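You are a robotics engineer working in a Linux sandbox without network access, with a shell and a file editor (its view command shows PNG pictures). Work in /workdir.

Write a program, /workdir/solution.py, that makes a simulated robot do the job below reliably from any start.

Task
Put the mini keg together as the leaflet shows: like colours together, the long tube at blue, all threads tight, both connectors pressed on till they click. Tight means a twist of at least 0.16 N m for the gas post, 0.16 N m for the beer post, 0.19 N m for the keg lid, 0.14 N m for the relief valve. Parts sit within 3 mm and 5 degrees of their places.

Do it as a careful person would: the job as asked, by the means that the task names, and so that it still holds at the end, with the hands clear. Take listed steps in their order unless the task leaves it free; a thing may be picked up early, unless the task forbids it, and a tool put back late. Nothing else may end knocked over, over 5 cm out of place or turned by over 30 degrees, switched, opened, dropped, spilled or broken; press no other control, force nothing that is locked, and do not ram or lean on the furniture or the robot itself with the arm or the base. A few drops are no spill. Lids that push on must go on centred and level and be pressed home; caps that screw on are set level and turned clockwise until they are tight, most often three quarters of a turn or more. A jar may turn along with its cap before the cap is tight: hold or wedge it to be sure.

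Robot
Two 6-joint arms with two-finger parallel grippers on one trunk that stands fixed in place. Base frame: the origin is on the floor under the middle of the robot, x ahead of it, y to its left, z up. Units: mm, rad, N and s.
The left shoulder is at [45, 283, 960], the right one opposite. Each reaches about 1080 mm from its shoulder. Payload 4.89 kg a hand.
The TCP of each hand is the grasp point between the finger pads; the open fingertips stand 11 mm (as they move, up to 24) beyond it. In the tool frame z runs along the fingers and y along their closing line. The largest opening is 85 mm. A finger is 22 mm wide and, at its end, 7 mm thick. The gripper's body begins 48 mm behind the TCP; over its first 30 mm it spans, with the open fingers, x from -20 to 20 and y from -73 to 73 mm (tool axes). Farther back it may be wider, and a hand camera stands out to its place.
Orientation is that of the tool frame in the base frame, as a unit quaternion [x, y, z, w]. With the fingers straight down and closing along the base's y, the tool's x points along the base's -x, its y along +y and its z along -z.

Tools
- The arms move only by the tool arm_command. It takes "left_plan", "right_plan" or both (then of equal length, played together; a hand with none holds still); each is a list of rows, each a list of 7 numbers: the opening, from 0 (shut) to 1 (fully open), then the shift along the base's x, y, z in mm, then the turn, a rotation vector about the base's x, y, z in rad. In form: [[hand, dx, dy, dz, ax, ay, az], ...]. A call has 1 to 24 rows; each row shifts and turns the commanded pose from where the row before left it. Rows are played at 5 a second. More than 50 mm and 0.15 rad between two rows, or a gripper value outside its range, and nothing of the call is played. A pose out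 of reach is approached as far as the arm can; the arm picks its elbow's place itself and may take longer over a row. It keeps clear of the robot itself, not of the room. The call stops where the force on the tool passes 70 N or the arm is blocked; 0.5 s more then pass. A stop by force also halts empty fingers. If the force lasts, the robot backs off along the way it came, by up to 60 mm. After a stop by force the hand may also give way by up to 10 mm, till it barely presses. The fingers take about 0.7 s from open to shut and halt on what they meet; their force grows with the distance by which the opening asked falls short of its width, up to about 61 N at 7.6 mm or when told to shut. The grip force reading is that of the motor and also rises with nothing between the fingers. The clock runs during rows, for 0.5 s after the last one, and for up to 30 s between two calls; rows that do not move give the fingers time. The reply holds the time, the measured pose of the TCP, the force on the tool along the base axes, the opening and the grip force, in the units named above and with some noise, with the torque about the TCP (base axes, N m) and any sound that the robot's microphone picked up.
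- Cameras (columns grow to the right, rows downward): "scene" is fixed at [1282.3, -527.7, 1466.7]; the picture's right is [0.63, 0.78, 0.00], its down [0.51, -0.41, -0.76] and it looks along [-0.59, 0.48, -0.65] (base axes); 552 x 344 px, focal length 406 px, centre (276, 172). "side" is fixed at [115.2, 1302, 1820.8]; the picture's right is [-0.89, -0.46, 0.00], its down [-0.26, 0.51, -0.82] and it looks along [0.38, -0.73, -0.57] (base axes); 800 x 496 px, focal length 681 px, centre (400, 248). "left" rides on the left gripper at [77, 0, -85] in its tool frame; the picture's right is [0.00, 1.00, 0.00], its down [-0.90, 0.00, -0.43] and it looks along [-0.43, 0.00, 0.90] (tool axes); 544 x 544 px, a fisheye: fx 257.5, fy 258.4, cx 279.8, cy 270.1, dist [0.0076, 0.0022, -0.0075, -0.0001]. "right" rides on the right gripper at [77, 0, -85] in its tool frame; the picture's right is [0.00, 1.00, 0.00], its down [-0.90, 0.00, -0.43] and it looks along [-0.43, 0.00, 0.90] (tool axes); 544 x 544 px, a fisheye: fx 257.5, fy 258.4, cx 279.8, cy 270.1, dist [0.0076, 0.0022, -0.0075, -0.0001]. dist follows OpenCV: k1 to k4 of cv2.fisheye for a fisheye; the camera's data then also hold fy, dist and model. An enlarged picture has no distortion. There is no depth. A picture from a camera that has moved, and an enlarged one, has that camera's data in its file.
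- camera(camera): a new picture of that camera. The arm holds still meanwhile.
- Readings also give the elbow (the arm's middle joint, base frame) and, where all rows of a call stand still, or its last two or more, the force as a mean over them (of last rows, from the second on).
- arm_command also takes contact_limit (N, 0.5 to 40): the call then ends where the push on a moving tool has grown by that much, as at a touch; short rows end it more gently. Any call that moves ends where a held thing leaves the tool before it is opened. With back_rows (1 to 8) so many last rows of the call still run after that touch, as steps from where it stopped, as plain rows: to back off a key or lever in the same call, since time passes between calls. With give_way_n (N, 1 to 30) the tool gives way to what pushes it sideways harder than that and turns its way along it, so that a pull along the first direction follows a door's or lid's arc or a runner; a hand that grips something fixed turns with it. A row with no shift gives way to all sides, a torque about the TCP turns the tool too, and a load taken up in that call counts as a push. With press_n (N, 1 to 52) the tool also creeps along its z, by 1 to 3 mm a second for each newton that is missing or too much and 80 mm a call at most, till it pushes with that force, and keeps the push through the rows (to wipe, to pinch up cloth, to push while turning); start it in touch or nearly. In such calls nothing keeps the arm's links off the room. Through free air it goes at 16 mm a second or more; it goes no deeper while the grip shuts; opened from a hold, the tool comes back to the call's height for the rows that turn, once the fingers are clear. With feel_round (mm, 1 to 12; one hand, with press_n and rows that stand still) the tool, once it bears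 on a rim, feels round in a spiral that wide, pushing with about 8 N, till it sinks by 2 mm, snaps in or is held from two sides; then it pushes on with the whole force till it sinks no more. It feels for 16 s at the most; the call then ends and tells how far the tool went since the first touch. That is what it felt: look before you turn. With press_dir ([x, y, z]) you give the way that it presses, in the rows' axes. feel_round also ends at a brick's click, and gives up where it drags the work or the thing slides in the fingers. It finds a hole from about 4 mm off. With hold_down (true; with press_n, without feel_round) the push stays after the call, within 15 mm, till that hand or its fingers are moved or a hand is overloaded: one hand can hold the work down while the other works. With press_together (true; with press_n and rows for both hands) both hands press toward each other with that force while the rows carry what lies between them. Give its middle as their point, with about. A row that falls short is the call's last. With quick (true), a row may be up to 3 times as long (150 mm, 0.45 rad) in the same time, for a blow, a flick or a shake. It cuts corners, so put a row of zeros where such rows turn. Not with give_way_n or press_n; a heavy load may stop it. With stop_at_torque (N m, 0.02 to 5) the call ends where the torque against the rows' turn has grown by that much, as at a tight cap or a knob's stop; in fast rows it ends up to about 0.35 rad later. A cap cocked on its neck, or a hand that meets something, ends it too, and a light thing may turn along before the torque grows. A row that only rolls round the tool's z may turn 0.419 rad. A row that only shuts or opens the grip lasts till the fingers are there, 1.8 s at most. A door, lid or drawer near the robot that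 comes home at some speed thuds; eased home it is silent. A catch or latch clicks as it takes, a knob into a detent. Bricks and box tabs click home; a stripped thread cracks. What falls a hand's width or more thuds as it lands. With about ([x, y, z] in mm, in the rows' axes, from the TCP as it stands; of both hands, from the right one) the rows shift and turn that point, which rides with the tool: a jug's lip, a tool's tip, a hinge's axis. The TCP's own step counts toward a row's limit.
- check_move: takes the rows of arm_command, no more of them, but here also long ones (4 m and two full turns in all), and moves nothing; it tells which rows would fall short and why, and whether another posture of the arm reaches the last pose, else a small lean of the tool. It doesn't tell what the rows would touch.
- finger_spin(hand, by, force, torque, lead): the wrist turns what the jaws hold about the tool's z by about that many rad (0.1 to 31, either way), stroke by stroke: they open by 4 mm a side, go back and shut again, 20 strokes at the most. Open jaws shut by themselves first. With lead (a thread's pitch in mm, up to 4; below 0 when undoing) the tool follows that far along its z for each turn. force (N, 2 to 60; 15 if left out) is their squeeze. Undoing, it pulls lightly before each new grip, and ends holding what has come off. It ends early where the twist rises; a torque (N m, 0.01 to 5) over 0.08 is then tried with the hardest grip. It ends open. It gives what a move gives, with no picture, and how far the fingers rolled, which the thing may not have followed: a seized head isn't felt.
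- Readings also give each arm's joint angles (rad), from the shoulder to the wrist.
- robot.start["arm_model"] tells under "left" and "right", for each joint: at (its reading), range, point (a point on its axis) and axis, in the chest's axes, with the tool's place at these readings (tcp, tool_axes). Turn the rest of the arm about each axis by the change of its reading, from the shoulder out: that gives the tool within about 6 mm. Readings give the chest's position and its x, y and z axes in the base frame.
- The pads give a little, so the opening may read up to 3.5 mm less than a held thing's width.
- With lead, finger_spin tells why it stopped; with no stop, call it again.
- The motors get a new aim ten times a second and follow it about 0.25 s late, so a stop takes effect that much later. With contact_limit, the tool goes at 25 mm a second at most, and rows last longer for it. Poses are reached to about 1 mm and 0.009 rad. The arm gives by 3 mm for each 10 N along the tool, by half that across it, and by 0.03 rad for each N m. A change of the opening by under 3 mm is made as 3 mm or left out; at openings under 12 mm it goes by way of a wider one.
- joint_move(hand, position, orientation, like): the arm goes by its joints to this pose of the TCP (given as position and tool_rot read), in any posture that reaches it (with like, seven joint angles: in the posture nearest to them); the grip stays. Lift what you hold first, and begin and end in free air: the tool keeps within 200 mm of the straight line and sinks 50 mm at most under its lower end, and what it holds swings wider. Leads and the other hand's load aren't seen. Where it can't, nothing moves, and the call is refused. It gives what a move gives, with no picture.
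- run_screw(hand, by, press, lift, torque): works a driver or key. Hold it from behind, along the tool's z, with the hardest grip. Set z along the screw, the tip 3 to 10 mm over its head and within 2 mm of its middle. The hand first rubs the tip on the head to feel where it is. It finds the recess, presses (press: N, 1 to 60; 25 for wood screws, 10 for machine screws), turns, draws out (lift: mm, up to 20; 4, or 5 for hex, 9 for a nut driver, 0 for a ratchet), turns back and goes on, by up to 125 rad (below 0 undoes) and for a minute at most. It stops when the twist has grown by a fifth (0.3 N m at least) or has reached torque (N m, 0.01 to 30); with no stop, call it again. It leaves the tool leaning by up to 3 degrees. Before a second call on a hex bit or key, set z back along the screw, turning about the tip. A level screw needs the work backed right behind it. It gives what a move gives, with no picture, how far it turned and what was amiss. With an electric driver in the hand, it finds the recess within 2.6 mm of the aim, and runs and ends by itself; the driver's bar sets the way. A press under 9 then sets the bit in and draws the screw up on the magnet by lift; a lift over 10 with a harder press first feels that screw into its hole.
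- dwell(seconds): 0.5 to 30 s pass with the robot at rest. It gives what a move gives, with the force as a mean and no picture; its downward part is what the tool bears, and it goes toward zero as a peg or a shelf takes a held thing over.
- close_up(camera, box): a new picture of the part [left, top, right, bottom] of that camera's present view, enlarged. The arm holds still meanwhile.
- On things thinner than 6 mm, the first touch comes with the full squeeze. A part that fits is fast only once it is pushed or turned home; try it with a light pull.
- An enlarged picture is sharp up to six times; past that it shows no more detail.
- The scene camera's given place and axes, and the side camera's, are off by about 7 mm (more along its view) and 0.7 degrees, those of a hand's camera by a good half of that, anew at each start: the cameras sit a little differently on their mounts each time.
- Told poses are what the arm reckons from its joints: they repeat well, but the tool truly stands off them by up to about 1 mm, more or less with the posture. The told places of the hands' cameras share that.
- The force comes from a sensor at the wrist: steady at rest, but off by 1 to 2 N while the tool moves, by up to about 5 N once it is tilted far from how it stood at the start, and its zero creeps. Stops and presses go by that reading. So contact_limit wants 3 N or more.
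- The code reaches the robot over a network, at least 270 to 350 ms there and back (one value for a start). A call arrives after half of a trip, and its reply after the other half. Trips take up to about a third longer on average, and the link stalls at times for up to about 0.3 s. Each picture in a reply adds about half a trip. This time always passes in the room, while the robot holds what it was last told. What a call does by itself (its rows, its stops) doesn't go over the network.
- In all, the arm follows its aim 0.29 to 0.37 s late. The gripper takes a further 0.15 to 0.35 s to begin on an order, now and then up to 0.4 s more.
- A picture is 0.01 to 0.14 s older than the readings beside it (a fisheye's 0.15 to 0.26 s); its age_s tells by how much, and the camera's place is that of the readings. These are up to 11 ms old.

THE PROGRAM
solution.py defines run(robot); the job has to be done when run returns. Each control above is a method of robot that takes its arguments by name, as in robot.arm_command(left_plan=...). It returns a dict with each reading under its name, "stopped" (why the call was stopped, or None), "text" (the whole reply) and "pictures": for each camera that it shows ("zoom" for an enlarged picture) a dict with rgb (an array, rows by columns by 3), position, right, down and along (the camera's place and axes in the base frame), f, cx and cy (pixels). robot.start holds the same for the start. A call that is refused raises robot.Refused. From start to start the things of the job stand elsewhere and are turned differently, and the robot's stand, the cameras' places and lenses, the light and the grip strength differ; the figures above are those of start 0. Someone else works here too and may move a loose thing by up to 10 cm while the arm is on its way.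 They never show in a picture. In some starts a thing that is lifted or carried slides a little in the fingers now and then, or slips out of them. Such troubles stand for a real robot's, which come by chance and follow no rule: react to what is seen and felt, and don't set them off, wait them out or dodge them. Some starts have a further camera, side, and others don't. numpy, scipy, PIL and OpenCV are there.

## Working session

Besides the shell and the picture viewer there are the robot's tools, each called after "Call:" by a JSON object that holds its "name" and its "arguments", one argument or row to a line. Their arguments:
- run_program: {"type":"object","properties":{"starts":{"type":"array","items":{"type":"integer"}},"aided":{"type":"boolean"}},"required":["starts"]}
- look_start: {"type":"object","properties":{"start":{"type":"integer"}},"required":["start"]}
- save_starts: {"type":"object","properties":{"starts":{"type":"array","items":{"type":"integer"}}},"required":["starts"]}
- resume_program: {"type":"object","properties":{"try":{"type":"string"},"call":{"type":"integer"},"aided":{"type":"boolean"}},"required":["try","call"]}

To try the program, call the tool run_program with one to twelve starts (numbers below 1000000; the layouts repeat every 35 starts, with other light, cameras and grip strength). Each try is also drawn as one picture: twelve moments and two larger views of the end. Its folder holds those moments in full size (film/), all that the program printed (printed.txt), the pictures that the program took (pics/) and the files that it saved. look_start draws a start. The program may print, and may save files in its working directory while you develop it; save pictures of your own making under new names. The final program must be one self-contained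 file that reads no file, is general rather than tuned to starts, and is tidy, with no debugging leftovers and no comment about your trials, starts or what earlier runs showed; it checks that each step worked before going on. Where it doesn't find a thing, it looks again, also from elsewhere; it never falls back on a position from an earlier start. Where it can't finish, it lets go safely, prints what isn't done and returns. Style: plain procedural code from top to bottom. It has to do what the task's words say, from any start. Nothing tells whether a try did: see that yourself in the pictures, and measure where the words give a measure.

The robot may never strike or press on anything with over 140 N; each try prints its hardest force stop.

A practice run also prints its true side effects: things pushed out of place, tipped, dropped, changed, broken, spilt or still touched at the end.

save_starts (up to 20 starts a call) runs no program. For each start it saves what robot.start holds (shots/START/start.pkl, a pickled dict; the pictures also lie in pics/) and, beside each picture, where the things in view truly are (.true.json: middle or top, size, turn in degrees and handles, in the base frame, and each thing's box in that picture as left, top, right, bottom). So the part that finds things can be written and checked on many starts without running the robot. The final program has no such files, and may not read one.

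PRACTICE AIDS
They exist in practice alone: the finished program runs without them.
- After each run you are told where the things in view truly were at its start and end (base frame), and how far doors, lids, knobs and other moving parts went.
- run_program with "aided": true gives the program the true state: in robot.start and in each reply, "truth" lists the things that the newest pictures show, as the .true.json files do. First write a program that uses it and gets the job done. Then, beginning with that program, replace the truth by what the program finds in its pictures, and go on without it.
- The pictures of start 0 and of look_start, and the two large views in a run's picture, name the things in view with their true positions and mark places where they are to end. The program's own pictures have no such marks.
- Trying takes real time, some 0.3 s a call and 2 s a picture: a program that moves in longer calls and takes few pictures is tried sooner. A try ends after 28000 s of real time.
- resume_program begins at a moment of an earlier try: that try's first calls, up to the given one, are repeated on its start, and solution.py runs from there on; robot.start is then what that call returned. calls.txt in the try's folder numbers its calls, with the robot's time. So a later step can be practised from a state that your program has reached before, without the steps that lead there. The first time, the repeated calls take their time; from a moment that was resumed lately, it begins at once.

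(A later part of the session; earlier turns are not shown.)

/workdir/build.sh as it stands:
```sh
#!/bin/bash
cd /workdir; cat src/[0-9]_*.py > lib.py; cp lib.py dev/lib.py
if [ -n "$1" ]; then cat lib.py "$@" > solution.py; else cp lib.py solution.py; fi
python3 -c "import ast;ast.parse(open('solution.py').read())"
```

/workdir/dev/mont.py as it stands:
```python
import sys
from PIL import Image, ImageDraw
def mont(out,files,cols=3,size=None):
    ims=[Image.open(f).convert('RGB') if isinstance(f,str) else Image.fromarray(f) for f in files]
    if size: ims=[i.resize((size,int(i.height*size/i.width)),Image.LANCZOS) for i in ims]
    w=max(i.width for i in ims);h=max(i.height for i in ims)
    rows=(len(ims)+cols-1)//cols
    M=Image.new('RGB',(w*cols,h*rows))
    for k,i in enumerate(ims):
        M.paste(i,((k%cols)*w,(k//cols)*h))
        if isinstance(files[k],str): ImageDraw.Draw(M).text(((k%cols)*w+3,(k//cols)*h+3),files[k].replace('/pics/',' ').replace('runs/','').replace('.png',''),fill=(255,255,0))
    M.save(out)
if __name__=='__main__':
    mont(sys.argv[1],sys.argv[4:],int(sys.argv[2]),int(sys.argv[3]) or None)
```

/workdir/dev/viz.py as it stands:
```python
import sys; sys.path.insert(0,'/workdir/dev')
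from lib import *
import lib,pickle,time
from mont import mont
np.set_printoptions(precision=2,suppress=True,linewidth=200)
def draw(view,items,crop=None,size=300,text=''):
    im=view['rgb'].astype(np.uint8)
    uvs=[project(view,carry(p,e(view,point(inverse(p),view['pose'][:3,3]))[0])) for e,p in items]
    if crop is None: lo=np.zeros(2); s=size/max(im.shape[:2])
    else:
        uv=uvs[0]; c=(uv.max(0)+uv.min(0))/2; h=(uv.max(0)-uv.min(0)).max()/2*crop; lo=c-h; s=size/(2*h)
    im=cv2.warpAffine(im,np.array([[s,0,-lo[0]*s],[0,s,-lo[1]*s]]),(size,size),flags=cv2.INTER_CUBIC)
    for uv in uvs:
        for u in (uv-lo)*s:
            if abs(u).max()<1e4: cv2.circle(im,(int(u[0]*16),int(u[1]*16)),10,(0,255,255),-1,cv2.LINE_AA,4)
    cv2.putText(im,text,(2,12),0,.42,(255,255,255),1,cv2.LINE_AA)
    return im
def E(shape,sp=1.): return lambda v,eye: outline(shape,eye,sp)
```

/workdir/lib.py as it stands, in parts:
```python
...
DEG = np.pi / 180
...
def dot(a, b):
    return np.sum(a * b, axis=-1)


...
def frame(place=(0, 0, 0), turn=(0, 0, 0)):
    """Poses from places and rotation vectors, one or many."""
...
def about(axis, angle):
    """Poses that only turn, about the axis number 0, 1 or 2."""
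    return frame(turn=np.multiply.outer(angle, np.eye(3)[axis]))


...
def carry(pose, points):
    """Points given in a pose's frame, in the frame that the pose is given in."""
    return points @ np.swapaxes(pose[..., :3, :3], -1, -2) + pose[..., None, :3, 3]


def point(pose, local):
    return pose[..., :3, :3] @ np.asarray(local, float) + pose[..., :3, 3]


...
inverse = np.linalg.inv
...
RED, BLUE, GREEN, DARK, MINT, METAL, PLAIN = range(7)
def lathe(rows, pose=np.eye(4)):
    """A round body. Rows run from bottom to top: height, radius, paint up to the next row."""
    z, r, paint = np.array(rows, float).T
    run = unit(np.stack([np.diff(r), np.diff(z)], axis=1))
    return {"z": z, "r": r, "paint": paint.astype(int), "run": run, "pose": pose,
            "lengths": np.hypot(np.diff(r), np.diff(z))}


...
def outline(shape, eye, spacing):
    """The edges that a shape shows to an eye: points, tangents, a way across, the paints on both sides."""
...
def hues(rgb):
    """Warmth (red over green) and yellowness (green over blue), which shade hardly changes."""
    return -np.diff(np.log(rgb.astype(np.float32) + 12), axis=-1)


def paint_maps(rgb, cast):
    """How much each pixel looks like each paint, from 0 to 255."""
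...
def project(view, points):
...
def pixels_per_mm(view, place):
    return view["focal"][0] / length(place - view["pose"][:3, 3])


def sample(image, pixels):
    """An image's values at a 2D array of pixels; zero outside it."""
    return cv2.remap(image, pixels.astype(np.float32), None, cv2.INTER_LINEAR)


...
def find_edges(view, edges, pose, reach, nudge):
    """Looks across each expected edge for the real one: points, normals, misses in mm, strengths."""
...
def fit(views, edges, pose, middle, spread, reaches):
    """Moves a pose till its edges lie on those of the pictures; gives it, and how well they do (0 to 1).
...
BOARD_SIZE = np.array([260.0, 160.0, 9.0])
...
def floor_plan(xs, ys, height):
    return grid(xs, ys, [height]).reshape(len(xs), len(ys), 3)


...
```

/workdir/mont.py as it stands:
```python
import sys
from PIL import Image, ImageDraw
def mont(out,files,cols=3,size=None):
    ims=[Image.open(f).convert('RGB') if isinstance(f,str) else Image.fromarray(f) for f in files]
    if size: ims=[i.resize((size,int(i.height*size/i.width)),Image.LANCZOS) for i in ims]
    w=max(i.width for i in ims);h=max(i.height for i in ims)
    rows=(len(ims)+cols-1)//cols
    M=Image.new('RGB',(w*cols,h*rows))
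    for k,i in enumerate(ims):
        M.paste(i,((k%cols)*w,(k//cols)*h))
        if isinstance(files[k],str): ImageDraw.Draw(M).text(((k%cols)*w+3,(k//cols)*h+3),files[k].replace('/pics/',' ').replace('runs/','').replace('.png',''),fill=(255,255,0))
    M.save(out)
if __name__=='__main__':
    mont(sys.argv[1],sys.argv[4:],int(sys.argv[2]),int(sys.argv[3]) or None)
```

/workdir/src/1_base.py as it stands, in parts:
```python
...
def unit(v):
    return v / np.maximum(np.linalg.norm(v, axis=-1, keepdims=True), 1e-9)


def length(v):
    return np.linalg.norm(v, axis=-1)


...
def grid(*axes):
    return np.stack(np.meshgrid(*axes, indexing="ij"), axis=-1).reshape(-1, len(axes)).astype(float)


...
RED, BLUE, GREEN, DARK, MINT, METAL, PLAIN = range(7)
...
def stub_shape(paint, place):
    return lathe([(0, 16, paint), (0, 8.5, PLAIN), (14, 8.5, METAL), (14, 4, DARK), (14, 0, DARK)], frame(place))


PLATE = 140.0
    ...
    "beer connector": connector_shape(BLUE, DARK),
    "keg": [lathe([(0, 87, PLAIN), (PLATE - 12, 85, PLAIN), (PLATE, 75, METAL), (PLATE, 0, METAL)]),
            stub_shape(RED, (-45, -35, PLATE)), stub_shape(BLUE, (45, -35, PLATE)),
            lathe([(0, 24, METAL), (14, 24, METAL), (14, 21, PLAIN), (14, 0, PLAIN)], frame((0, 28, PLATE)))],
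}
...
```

```bash
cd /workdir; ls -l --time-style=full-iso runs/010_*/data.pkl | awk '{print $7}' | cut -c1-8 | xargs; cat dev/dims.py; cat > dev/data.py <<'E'
from viz import *
import glob
def load(s,tags=None):
    f=sorted(glob.glob(f'/workdir/runs/0[01]?_start{s}/data.pkl'))
    f=[x for x in f if x.split('/')[-2][:3] in('009','010','011','012')][-1]
    d=pickle.load(open(f,'rb'))
    d['views']=[v for v in d['views'] if v and(tags is None or any(v['tag'].startswith(t) for t in tags))]
    for v in d['views']: v['maps']=paint_maps(v['rgb'],(0,0))
    return d
S=list(range(13))+[23]
E
rm -f pics/m.png; cd dev; python3 - <<'E'
from data import *
ims=[]
for s in (0,5):
    d=load(s,['keg']); ims+=[v['rgb'] for v in d['views']]
mont('../pics/m.png',ims,3)
for s in S:
    d=load(s,['x']); t=d['truth']; L=t.get('mini keg leaflet'); print(s,L and (L['centre'],L['yaw'],L['size']), t['gas fitting board']['centre'],t['beer fitting board']['centre'])
E
```

```text
11:51:06 11:50:40 11:51:04 11:50:16 11:50:09 11:50:54 11:50:25 11:50:37 11:50:51 11:50:25 11:50:56 11:50:59
from viz import *
R=pickle.load(open('dev/geo.pkl','rb'))
def keg(P,rp,ro,dz,sx,sy,rr,rs,hs,rh,ny,rn,ri):
    st=lambda c,x: lathe([(0,rr,c),(0,rs,PLAIN),(hs,rs,METAL),(hs,rh,DARK),(hs,0,DARK)],frame((x,sy,P)))
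    return [lathe([(P-dz,ro,PLAIN),(P,rp,METAL),(P,0,METAL)]),st(RED,-sx),st(BLUE,sx),lathe([(0,rn,METAL),(154-P,rn,METAL),(154-P,ri,PLAIN),(154-P,0,PLAIN)],frame((0,ny,P)))]
def tube(r,t,rf,rh): return [lathe([(0,0,PLAIN),(0,r,METAL),(43-t,r,METAL),(43-t,rf,METAL),(43,rf,METAL),(43,rh,DARK),(43,0,DARK)])]
def valve(rh,rs,h,rc): return [lathe([(0,0,DARK),(0,rh,PLAIN),(0,rs,PLAIN),(h,rs,GREEN),(h,rc,GREEN),(26,rc,GREEN),(26,0,GREEN)])]
def lid(r,h1,h2,r2,rs,rt): return [lathe([(0,0,PLAIN),(0,25,METAL),(0,r,PLAIN),(h1,r,METAL),(h2,r2,METAL),(h2,rs,METAL),(29,rs,METAL),(30,rt,METAL),(30,0,METAL)])]
def conn(rb,rc,hc,r,hb,r1,l1): return [lathe([(0,0,PLAIN),(0,rb,BLUE),(0,rc,BLUE),(hc,rc,BLUE),(hc,r,DARK),(40.5,r,DARK),(42,r-1.5,DARK),(42,0,DARK)]),lathe([(12,r1,METAL),(l1,r1,METAL),(l1,3.9,METAL),(34.5,3.7,METAL),(34.5,0,METAL)],frame((0,0,hb),(-np.pi/2,0,0)))]
def post(rb,r0,rk,a,b,r1,c,d,r2,rt,rh): return [lathe([(0,0,DARK),(0,rb,METAL),(0,r0,METAL),(1.1,rk,METAL),(11.7,rk,METAL),(a,r1,RED),(b,r1,METAL),(24.1,r2-.1,METAL),(c,r2,RED),(d,r2,METAL),(40,r2-.2,METAL),(43,rt,METAL),(43,rh,DARK),(43,0,DARK)])]
for n,f,x in(('keg',keg,[138,72,85,12,45,-32,15,8,14,3.6,30,24,21]),('short tube',tube,[3.8,2.5,7,2.6]),('valve',valve,[5.3,8,11,12.5]),('lid',lid,[29,18,20,27,5,4]),('beer connector',conn,[9.2,15.5,14,13,31,6,20.5]),('gas post',post,[8.3,13.2,13.8,13.1,19.4,13.6,34.1,36.9,8.5,6.3,2.5])):
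    C,p=R[n]; V=[make_view(c,camera_pose(c)) for c in C]; x=np.array(x,float); sp=2.5 if n=='keg' else 1.
    mid=np.array([0,0,140 if n=='keg' else 20.]); spread=[3,3,3,.2,.2,.3] if ' ' in n and 'tube' not in n else [3,3,3,1e-3,1e-3,.1]
    for reach in ([6,4,3,2,1.5,1,.7,.7] if n=='keg' else [1.5,1,1,.7,.6,.6]):
        p,q=fit(V,E(f(*x),sp),p,mid,spread,[reach])
        # observed edge pixels, then least squares on the dimensions (nearest outline point)
        from scipy.spatial import cKDTree
        from scipy.optimize import least_squares
        obs=[]
        for v in V:
            P,N,m,s=find_edges(v,E(f(*x),sp),p,reach,np.zeros(2)); sc=pixels_per_mm(v,P.mean(0)); obs.append((project(v,P)+N*m[:,None]*sc,N,s,sc))
        def res(y):
            sh=f(*y[:len(x)]); e=y[len(x):]; pp=p@frame(e[:3],[0,0,e[3]/50]); o=[]
            for k,(v,(uv,N,s,sc)) in enumerate(zip(V,obs)):
                w=project(v,carry(pp,outline(sh,point(inverse(pp),v['pose'][:3,3]),sp/3)[0]))+e[4+2*k:6+2*k]*sc
                o.append(dot(w[cKDTree(w).query(uv)[1]]-uv,N)/sc*s)
            return np.concatenate(o+[e[4:]*.5,(y[:len(x)]-x)*.1,e[:4]*.1])
        y=np.r_[x,np.zeros(12)]
        for it in range(2):
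            r=res(y); Jm=np.array([(res(y+.05*d)-r)/.05 for d in np.eye(len(y))]).T; w=1/(1+(r/(.15*reach))**2); w[abs(Jm).max(1)>4]=0
            y=y-np.linalg.solve((Jm.T*w)@Jm,Jm.T@(w*r))
        x=y[:len(x)]; p=p@frame(y[len(x):][:3],[0,0,y[len(x)+3]/50])
    print(n,dict(zip(f.__code__.co_varnames,x.round(2).tolist())),p[:3,3],round(q,2))
    if n=='keg': ims=[draw(v,[(E(f(*x),sp),p)],1.02,520) for v in V[1:2]]; pickle.dump(ims,open('/tmp/k.pkl','wb'))
0 ([1109.0, 36.0, 873.0], -85.0, [420.0, 193.0, 265.0]) [793.0, 295.0, 753.0] [778.0, -266.0, 762.0]
1 ([1080.0, 129.0, 873.0], -82.0, [420.0, 193.0, 265.0]) [773.0, 334.0, 753.0] [818.0, -285.0, 762.0]
2 ([1081.0, -91.0, 873.0], -93.0, [420.0, 193.0, 265.0]) [771.0, 331.0, 753.0] [786.0, -285.0, 762.0]
3 ([1093.0, 60.0, 873.0], -84.0, [420.0, 193.0, 265.0]) [772.0, 319.0, 753.0] [790.0, -279.0, 762.0]
4 ([1071.0, 1.0, 873.0], -82.0, [420.0, 193.0, 265.0]) [786.0, 299.0, 753.0] [797.0, -278.0, 762.0]
5 ([1097.0, 56.0, 873.0], -82.0, [420.0, 193.0, 265.0]) [781.0, 330.0, 753.0] [772.0, -279.0, 762.0]
6 ([1075.0, -102.0, 873.0], -83.0, [420.0, 193.0, 265.0]) [816.0, 369.0, 753.0] [774.0, -295.0, 762.0]
7 ([1149.0, -30.0, 873.0], -77.0, [420.0, 193.0, 265.0]) [853.0, 301.0, 753.0] [850.0, -246.0, 762.0]
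8 ([1114.0, 55.0, 873.0], -82.0, [420.0, 193.0, 265.0]) [821.0, 322.0, 753.0] [824.0, -326.0, 762.0]
9 ([1092.0, 29.0, 873.0], -77.0, [420.0, 193.0, 265.0]) [793.0, 298.0, 753.0] [773.0, -307.0, 762.0]
10 ([1070.0, 8.0, 873.0], -86.0, [420.0, 193.0, 265.0]) [778.0, 363.0, 753.0] [770.0, -265.0, 762.0]
11 ([1125.0, -8.0, 873.0], -92.0, [420.0, 193.0, 265.0]) [813.0, 284.0, 753.0] [830.0, -320.0, 762.0]
12 ([1094.0, 125.0, 873.0], -96.0, [420.0, 193.0, 265.0]) [785.0, 295.0, 753.0] [795.0, -286.0, 762.0]
23 ([790.0, -736.0, 873.0], -119.0, [420.0, 193.0, 265.0]) [820.0, -283.0, 753.0] [408.0, -692.0, 762.0]
```

View /workdir/pics/m.png

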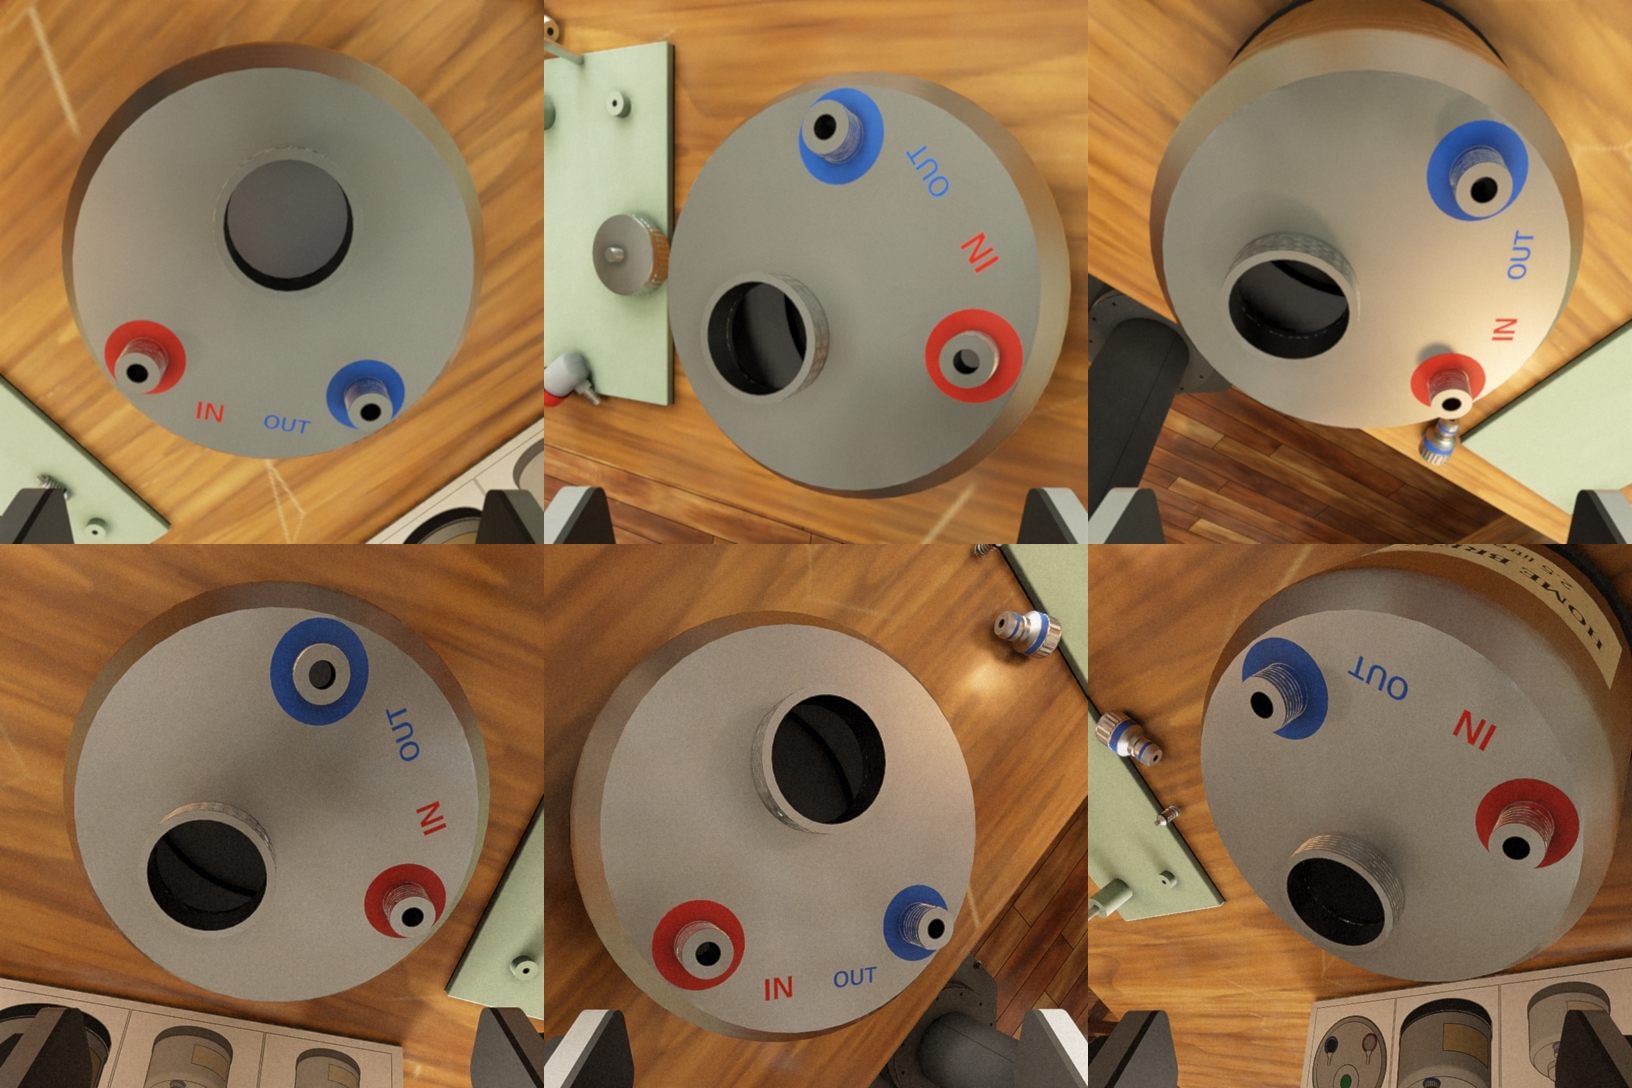

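```bash
cd /workdir/dev && cat > dims2.py <<'E'
from data import *
def keg(P,rp,ro,dz,sx,sy,rr,rs,hs,rh,ny,rn,ri,hn):
    st=lambda c,x: lathe([(0,rr,c),(0,rs,PLAIN),(hs,rs,METAL),(hs,rh,DARK),(hs,0,DARK)],frame((x,sy,P)))
    return [lathe([(P-dz,ro,PLAIN),(P,rp,METAL),(P,0,METAL)]),st(RED,-sx),st(BLUE,sx),lathe([(0,rn,METAL),(hn,rn,METAL),(hn,ri,DARK),(hn,0,DARK)],frame((0,ny,P)))]
def refine(V,f,x,p,mid,spread,reaches,sp):
    x=np.array(x,float)
    for reach in reaches:
        p,q=fit(V,E(f(*x),sp),p,mid,spread,[reach])
        obs=[]
        for v in V:
            P,N,m,s=find_edges(v,E(f(*x),sp),p,reach,np.zeros(2)); sc=pixels_per_mm(v,P.mean(0)); obs.append((project(v,P)+N*m[:,None]*sc,N,s,sc))
        def res(y):
            sh=f(*y[:len(x)]); e=y[len(x):]; pp=p@frame([*e[:2],0],[0,0,e[3]/50]); o=[]
            for k,(v,(uv,N,s,sc)) in enumerate(zip(V,obs)):
                w=project(v,carry(pp,outline(sh,point(inverse(pp),v['pose'][:3,3]),sp/3)[0]))+e[4+2*k:6+2*k]*sc
                o.append(dot(w[cKDTree(w).query(uv)[1]]-uv,N)/sc*s)
            return np.concatenate(o+[e[4:]*.5,(y[:len(x)]-x)*.1,e[:4]*.1])
        y=np.r_[x,np.zeros(4+2*len(V))]
        r=res(y); Jm=np.array([(res(y+.05*d)-r)/.05 for d in np.eye(len(y))]).T; w=1/(1+(r/(.25*reach))**2); w[abs(Jm).max(1)>4]=0
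        y=y-np.linalg.solve((Jm.T*w)@Jm,Jm.T@(w*r))
        x=y[:len(x)]; p=p@frame([*y[len(x):][:2],0],[0,0,y[len(x)+3]/50])
    return x,p,q,y[len(x)+4:]
if __name__=='__main__':
  X=[];ims=[]
  print(keg.__code__.co_varnames)
  for s in S[:10]:
    d=load(s,['keg']); t=d['truth']['keg']; p0=frame([*t['centre'][:2],740],[0,0,t['yaw']*DEG])
    x,p,q,e=refine(d['views'],keg,[140,75,85,12,45,-35,16,8.5,14,4,28,24,21,14],p0,np.array([0,0,140.]),[3,3,1e-3,1e-4,1e-4,.1],[3,2,1.5,1,.7,.7],2.)
    print(x,p[:2,3]-p0[:2,3],round(q,2),e.std().round(2)); X.append(x)
  print(np.mean(X,0),np.std(X,0),sep='\n')
E
time python3 dims2.py
```

```text
('P', 'rp', 'ro', 'dz', 'sx', 'sy', 'rr', 'rs', 'hs', 'rh', 'ny', 'rn', 'ri', 'hn', 'st')
[140.26  75.42  84.06  13.3   45.8  -35.71  16.21   8.87  13.68   3.73  28.45  23.47  21.86   9.8 ] [-0.3  -1.33] 0.32 0.13
[140.06  75.57  84.16  11.96  45.82 -36.03  16.36   8.7   13.8    3.89  27.63  22.66  21.68  13.67] [-0.21 -0.61] 0.37 0.3
[139.85  75.62  84.18  12.22  45.84 -35.77  16.37   8.75  13.88   3.9   27.88  22.56  21.72  12.87] [-0.37  0.13] 0.34 0.16
[141.17  75.49  84.01  12.2   45.75 -35.85  16.32   8.94  12.17   3.86  28.38  23.48  21.83  10.91] [ 0.38 -0.33] 0.29 0.17
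[140.45  75.5   84.1   12.58  45.77 -35.91  16.27   8.86  13.65   3.85  27.55  23.45  22.    10.31] [-0.16 -0.62] 0.33 0.22
[140.42  75.71  84.48  13.01  45.91 -35.82  16.35   8.9   13.89   3.93  27.89  22.77  21.62  13.24] [-0.16 -0.43] 0.38 0.22
[139.78  75.74  84.31  12.31  45.9  -35.8   16.29   8.89  13.9    3.79  28.09  24.98  21.48  13.55] [-0.03 -0.5 ] 0.37 0.1
[140.76  75.65  84.26  12.06  45.85 -35.93  16.4    8.77  13.92   4.02  27.55  24.23  22.06  11.09] [-0.23  0.38] 0.34 0.1
[140.56  75.59  84.41  13.87  45.89 -35.8   16.34   8.76  13.98   3.92  27.2   23.56  21.88  11.94] [ 0.89 -0.17] 0.32 0.23
[140.14  75.66  84.27  12.45  45.86 -35.93  16.4    8.78  13.86   4.05  27.85  21.88  21.61  14.04] [ 0.56 -0.17] 0.47 0.05
[140.34  75.59  84.22  12.6   45.84 -35.86  16.33   8.82  13.67   3.89  27.85  23.3   21.77  12.14]
[0.4  0.1  0.14 0.58 0.05 0.09 0.06 0.08 0.51 0.09 0.37 0.84 0.17 1.45]
real	0m43.669s
user	0m45.255s
sys	0m0.206s
```

```bash
cd /workdir && python3 - <<'E'
p='src/1_base.py'; s=open(p).read()
s=s.replace('''[(0, 16, paint), (0, 8.5, PLAIN), (14, 8.5, METAL), (14, 4, DARK), (14, 0, DARK)]''','''[(0, 16.4, paint), (0, 8.8, PLAIN), (14, 8.8, METAL), (14, 4, DARK), (14, 0, DARK)]''')
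s=s.replace('''(PLATE - 12, 85, PLAIN), (PLATE, 75, METAL)''','''(PLATE - 12.4, 84.3, PLAIN), (PLATE, 75.7, METAL)''')
s=s.replace('(-45, -35, PLATE)','(-46, -36, PLATE)').replace('(45, -35, PLATE)','(46, -36, PLATE)')
s=s.replace('[(0, 24, METAL), (14, 24, METAL), (14, 21, PLAIN)','[(0, 25, METAL), (14, 25, METAL), (14, 21.7, PLAIN)')
open(p,'w').write(s)
E
cat >> src/4_find.py <<'E'


def straight_edges(ends, eye, count, paints):
    """Straight edges, given by their ends, in the form that outline gives."""
    points = np.linspace(ends[:, 0], ends[:, 1], count, axis=1).reshape(-1, 3)
    tangents = np.repeat(unit(ends[:, 1] - ends[:, 0]), count, axis=0)
    return points, tangents, unit(np.cross(tangents, eye - points)), np.tile(paints, (len(points), 1))


def board_edges(view, eye):
    corners = np.array([(1, 1, 0), (-1, 1, 0), (-1, -1, 0), (1, -1, 0)]) * BOARD_SIZE / 2
    return straight_edges(np.stack([corners, np.roll(corners, -1, axis=0)], axis=1), eye, 40, (MINT, PLAIN))
E
./build.sh
cd dev; cat > b1.py <<'E'
from data import *
def board_cast(V,b):
    g=carry(b,grid(np.arange(-100,101,5),np.arange(-50,51,5),[0]))
    c=np.concatenate([sample(v['rgb'],project(v,g)[None])[0][sample(v['free'],project(v,g)[None])[0]>0] for v in V])
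    return np.median(hues(c),axis=0)
if __name__=='__main__':
  ims=[];B={}
  for s in S:
    d=load(s,['survey']); 
    for i,b in enumerate(d['boards']):
        V=[v for v in d['views'] if v['tag']=='survey%d'%i]
        h=board_cast(V,b)
        for v in V: v['maps']=paint_maps(v['rgb'],h-(-.08,.16))
        p,q=fit(V,board_edges,b,np.zeros(3),[20,20,10,1e-4,1e-4,.1],[30,20,10,5,2.5,1.5])
        t=min((d['truth'][k] for k in('gas fitting board','beer fitting board')),key=lambda t:length(t['centre']-p[:3,3]))
        yaw=np.arctan2(p[1,0],p[0,0])/DEG
        print(s,t['name'][:4],h,p[:3,3]-[*t['centre'][:2],749],round((yaw-t['yaw'])%180-90,1),round(q,2))
        B[s,i]=p,h
        if s in(3,7,11):
            pp=frame([*t['centre'][:2],749],[0,0,(t['yaw']+90)*DEG])
  pickle.dump(B,open('boards.pkl','wb'))
E
python3 b1.py
```

```text
0 beer [-0.04  0.2 ] [-0.43  0.   -2.45] -0.1 0.75
0 gas  [-0.05  0.18] [ 0.32 -2.58 -2.04] -0.2 0.65
1 beer [-0.04  0.21] [-1.3   0.77 -1.43] -0.1 0.76
1 gas  [-0.09  0.15] [-0.46 -0.95 -1.67] -0.3 0.75
2 gas  [-0.07  0.09] [ 0.06 -0.11 -1.51] 0.0 0.69
2 beer [-0.01  0.13] [ 0.51  0.93 -1.91] 0.1 0.76
3 beer [-0.09  0.07] [ 0.22  0.79 -1.93] 0.1 0.7
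3 gas  [-0.07  0.08] [ 0.1  -1.89 -0.87] 0.2 0.72
4 beer [-0.04  0.21] [-0.09  1.49 -2.22] 0.1 0.73
4 gas  [-0.05  0.17] [-0.   -1.13 -1.51] -0.4 0.74
5 gas  [-0.01  0.23] [ 1.11 -0.85 -1.23] -0.2 0.67
5 beer [-0.01  0.22] [-0.05  0.24 -1.25] 0.1 0.7
6 beer [-0.03  0.15] [ 0.76  0.82 -0.92] 0.2 0.68
6 gas  [-0.04  0.08] [ 0.6   0.43 -1.47] 0.1 0.66
7 beer [-0.05  0.16] [-0.07  0.64 -1.08] -0.1 0.7
7 gas  [-0.05  0.16] [ 0.46 -1.15 -0.97] 0.3 0.74
8 gas  [-0.03  0.2 ] [ 0.95  1.54 -1.35] 0.1 0.67
8 beer [0.   0.23] [-0.86  0.66 -1.21] 0.0 0.63
9 beer [0.03 0.24] [ 0.38  0.47 -1.71] -0.0 0.72
9 gas  [-0.04  0.17] [ 0.97 -0.09 -0.63] -0.2 0.6
10 gas  [-0.11  0.14] [-0.19 -1.89 -1.54] 0.6 0.69
10 beer [0.   0.22] [-0.67  0.16 -0.38] 0.2 0.59
11 beer [-0.03  0.2 ] [ 0.8   0.5  -1.41] 0.2 0.74
11 gas  [-0.06  0.18] [ 0.28  0.71 -1.7 ] 0.4 0.7
12 gas  [-0.07  0.24] [ 0.32 -0.67 -0.75] 0.5 0.77
12 beer [0.   0.25] [ 0.05  0.   -1.57] -0.2 0.76
23 gas  [-0.18 -0.01] [-0.36  1.95 -1.4 ] -0.0 0.68
23 beer [-0.15  0.03] [ 1.18  0.91 -1.78] -0.4 0.69
```

```bash
cd /workdir/dev; rm -f ../pics/m.png; cat > b2.py <<'E'
from data import *
B=pickle.load(open('boards.pkl','rb')); ims=[]
for s in (0,6):
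    d=load(s,['survey'])
    for i in (0,1):
        p=B[s,i][0].copy(); p[2,3]=749
        if p[0,0]<0: p=p@about(2,np.pi)
        V=[v for v in d['views'] if v['tag']=='survey%d'%i][2:]
        for z in (8,18 if p[1,3]>0 else 35):
            g=carry(p,floor_plan(np.arange(50,130,.4),np.arange(-80,80,.4),z))
            ims.append(np.mean([sample(v['rgb'],project(v,g)) for v in V],0).astype(np.uint8))
mont('../pics/m.png',ims,4)
E
python3 b2.py
```

```text
(no output)
```

View /workdir/pics/m.png

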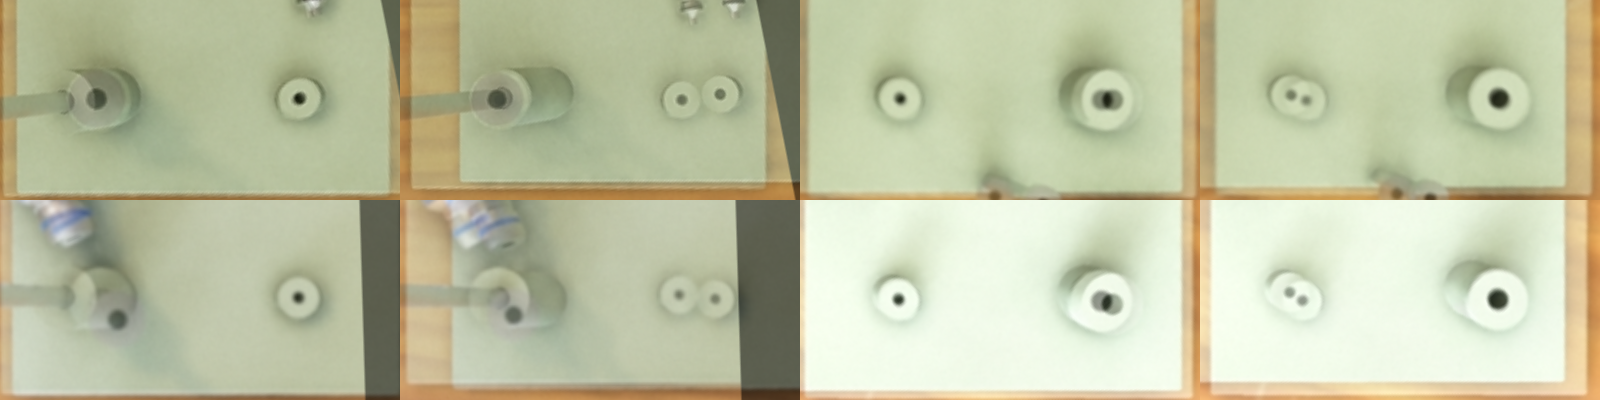

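```bash
cd /workdir; cd dev; rm -f ../pics/m.png; cat > b3.py <<'E'
from data import *
B=pickle.load(open('boards.pkl','rb')); ims=[]
for s in S:
    d=load(s,['survey']); row=[];row2=[]
    for n in('poppet0','poppet1','short tube','lid'):
        c=np.array(d['truth'][n]['centre'],float)
        v=min(d['views'],key=lambda v:length(project(v,c)-272)); h=B[s,int(v['tag'][-1])][1]
        v['maps']=paint_maps(v['rgb'],h-(-.08,.16))
        g=project(v,c)+grid(np.arange(-50,50),np.arange(-50,50)).reshape(100,100,2)[...,::-1]*(.8 if n!='lid' else 1.4)
        m=v['maps']
        ims.append(np.hstack([sample(v['rgb'],g),sample(np.dstack([m[METAL],m[MINT]//2,m[DARK]]),g)]))
mont('../pics/m.png',ims,8)
E
python3 b3.py
```

```text
(no output)
```

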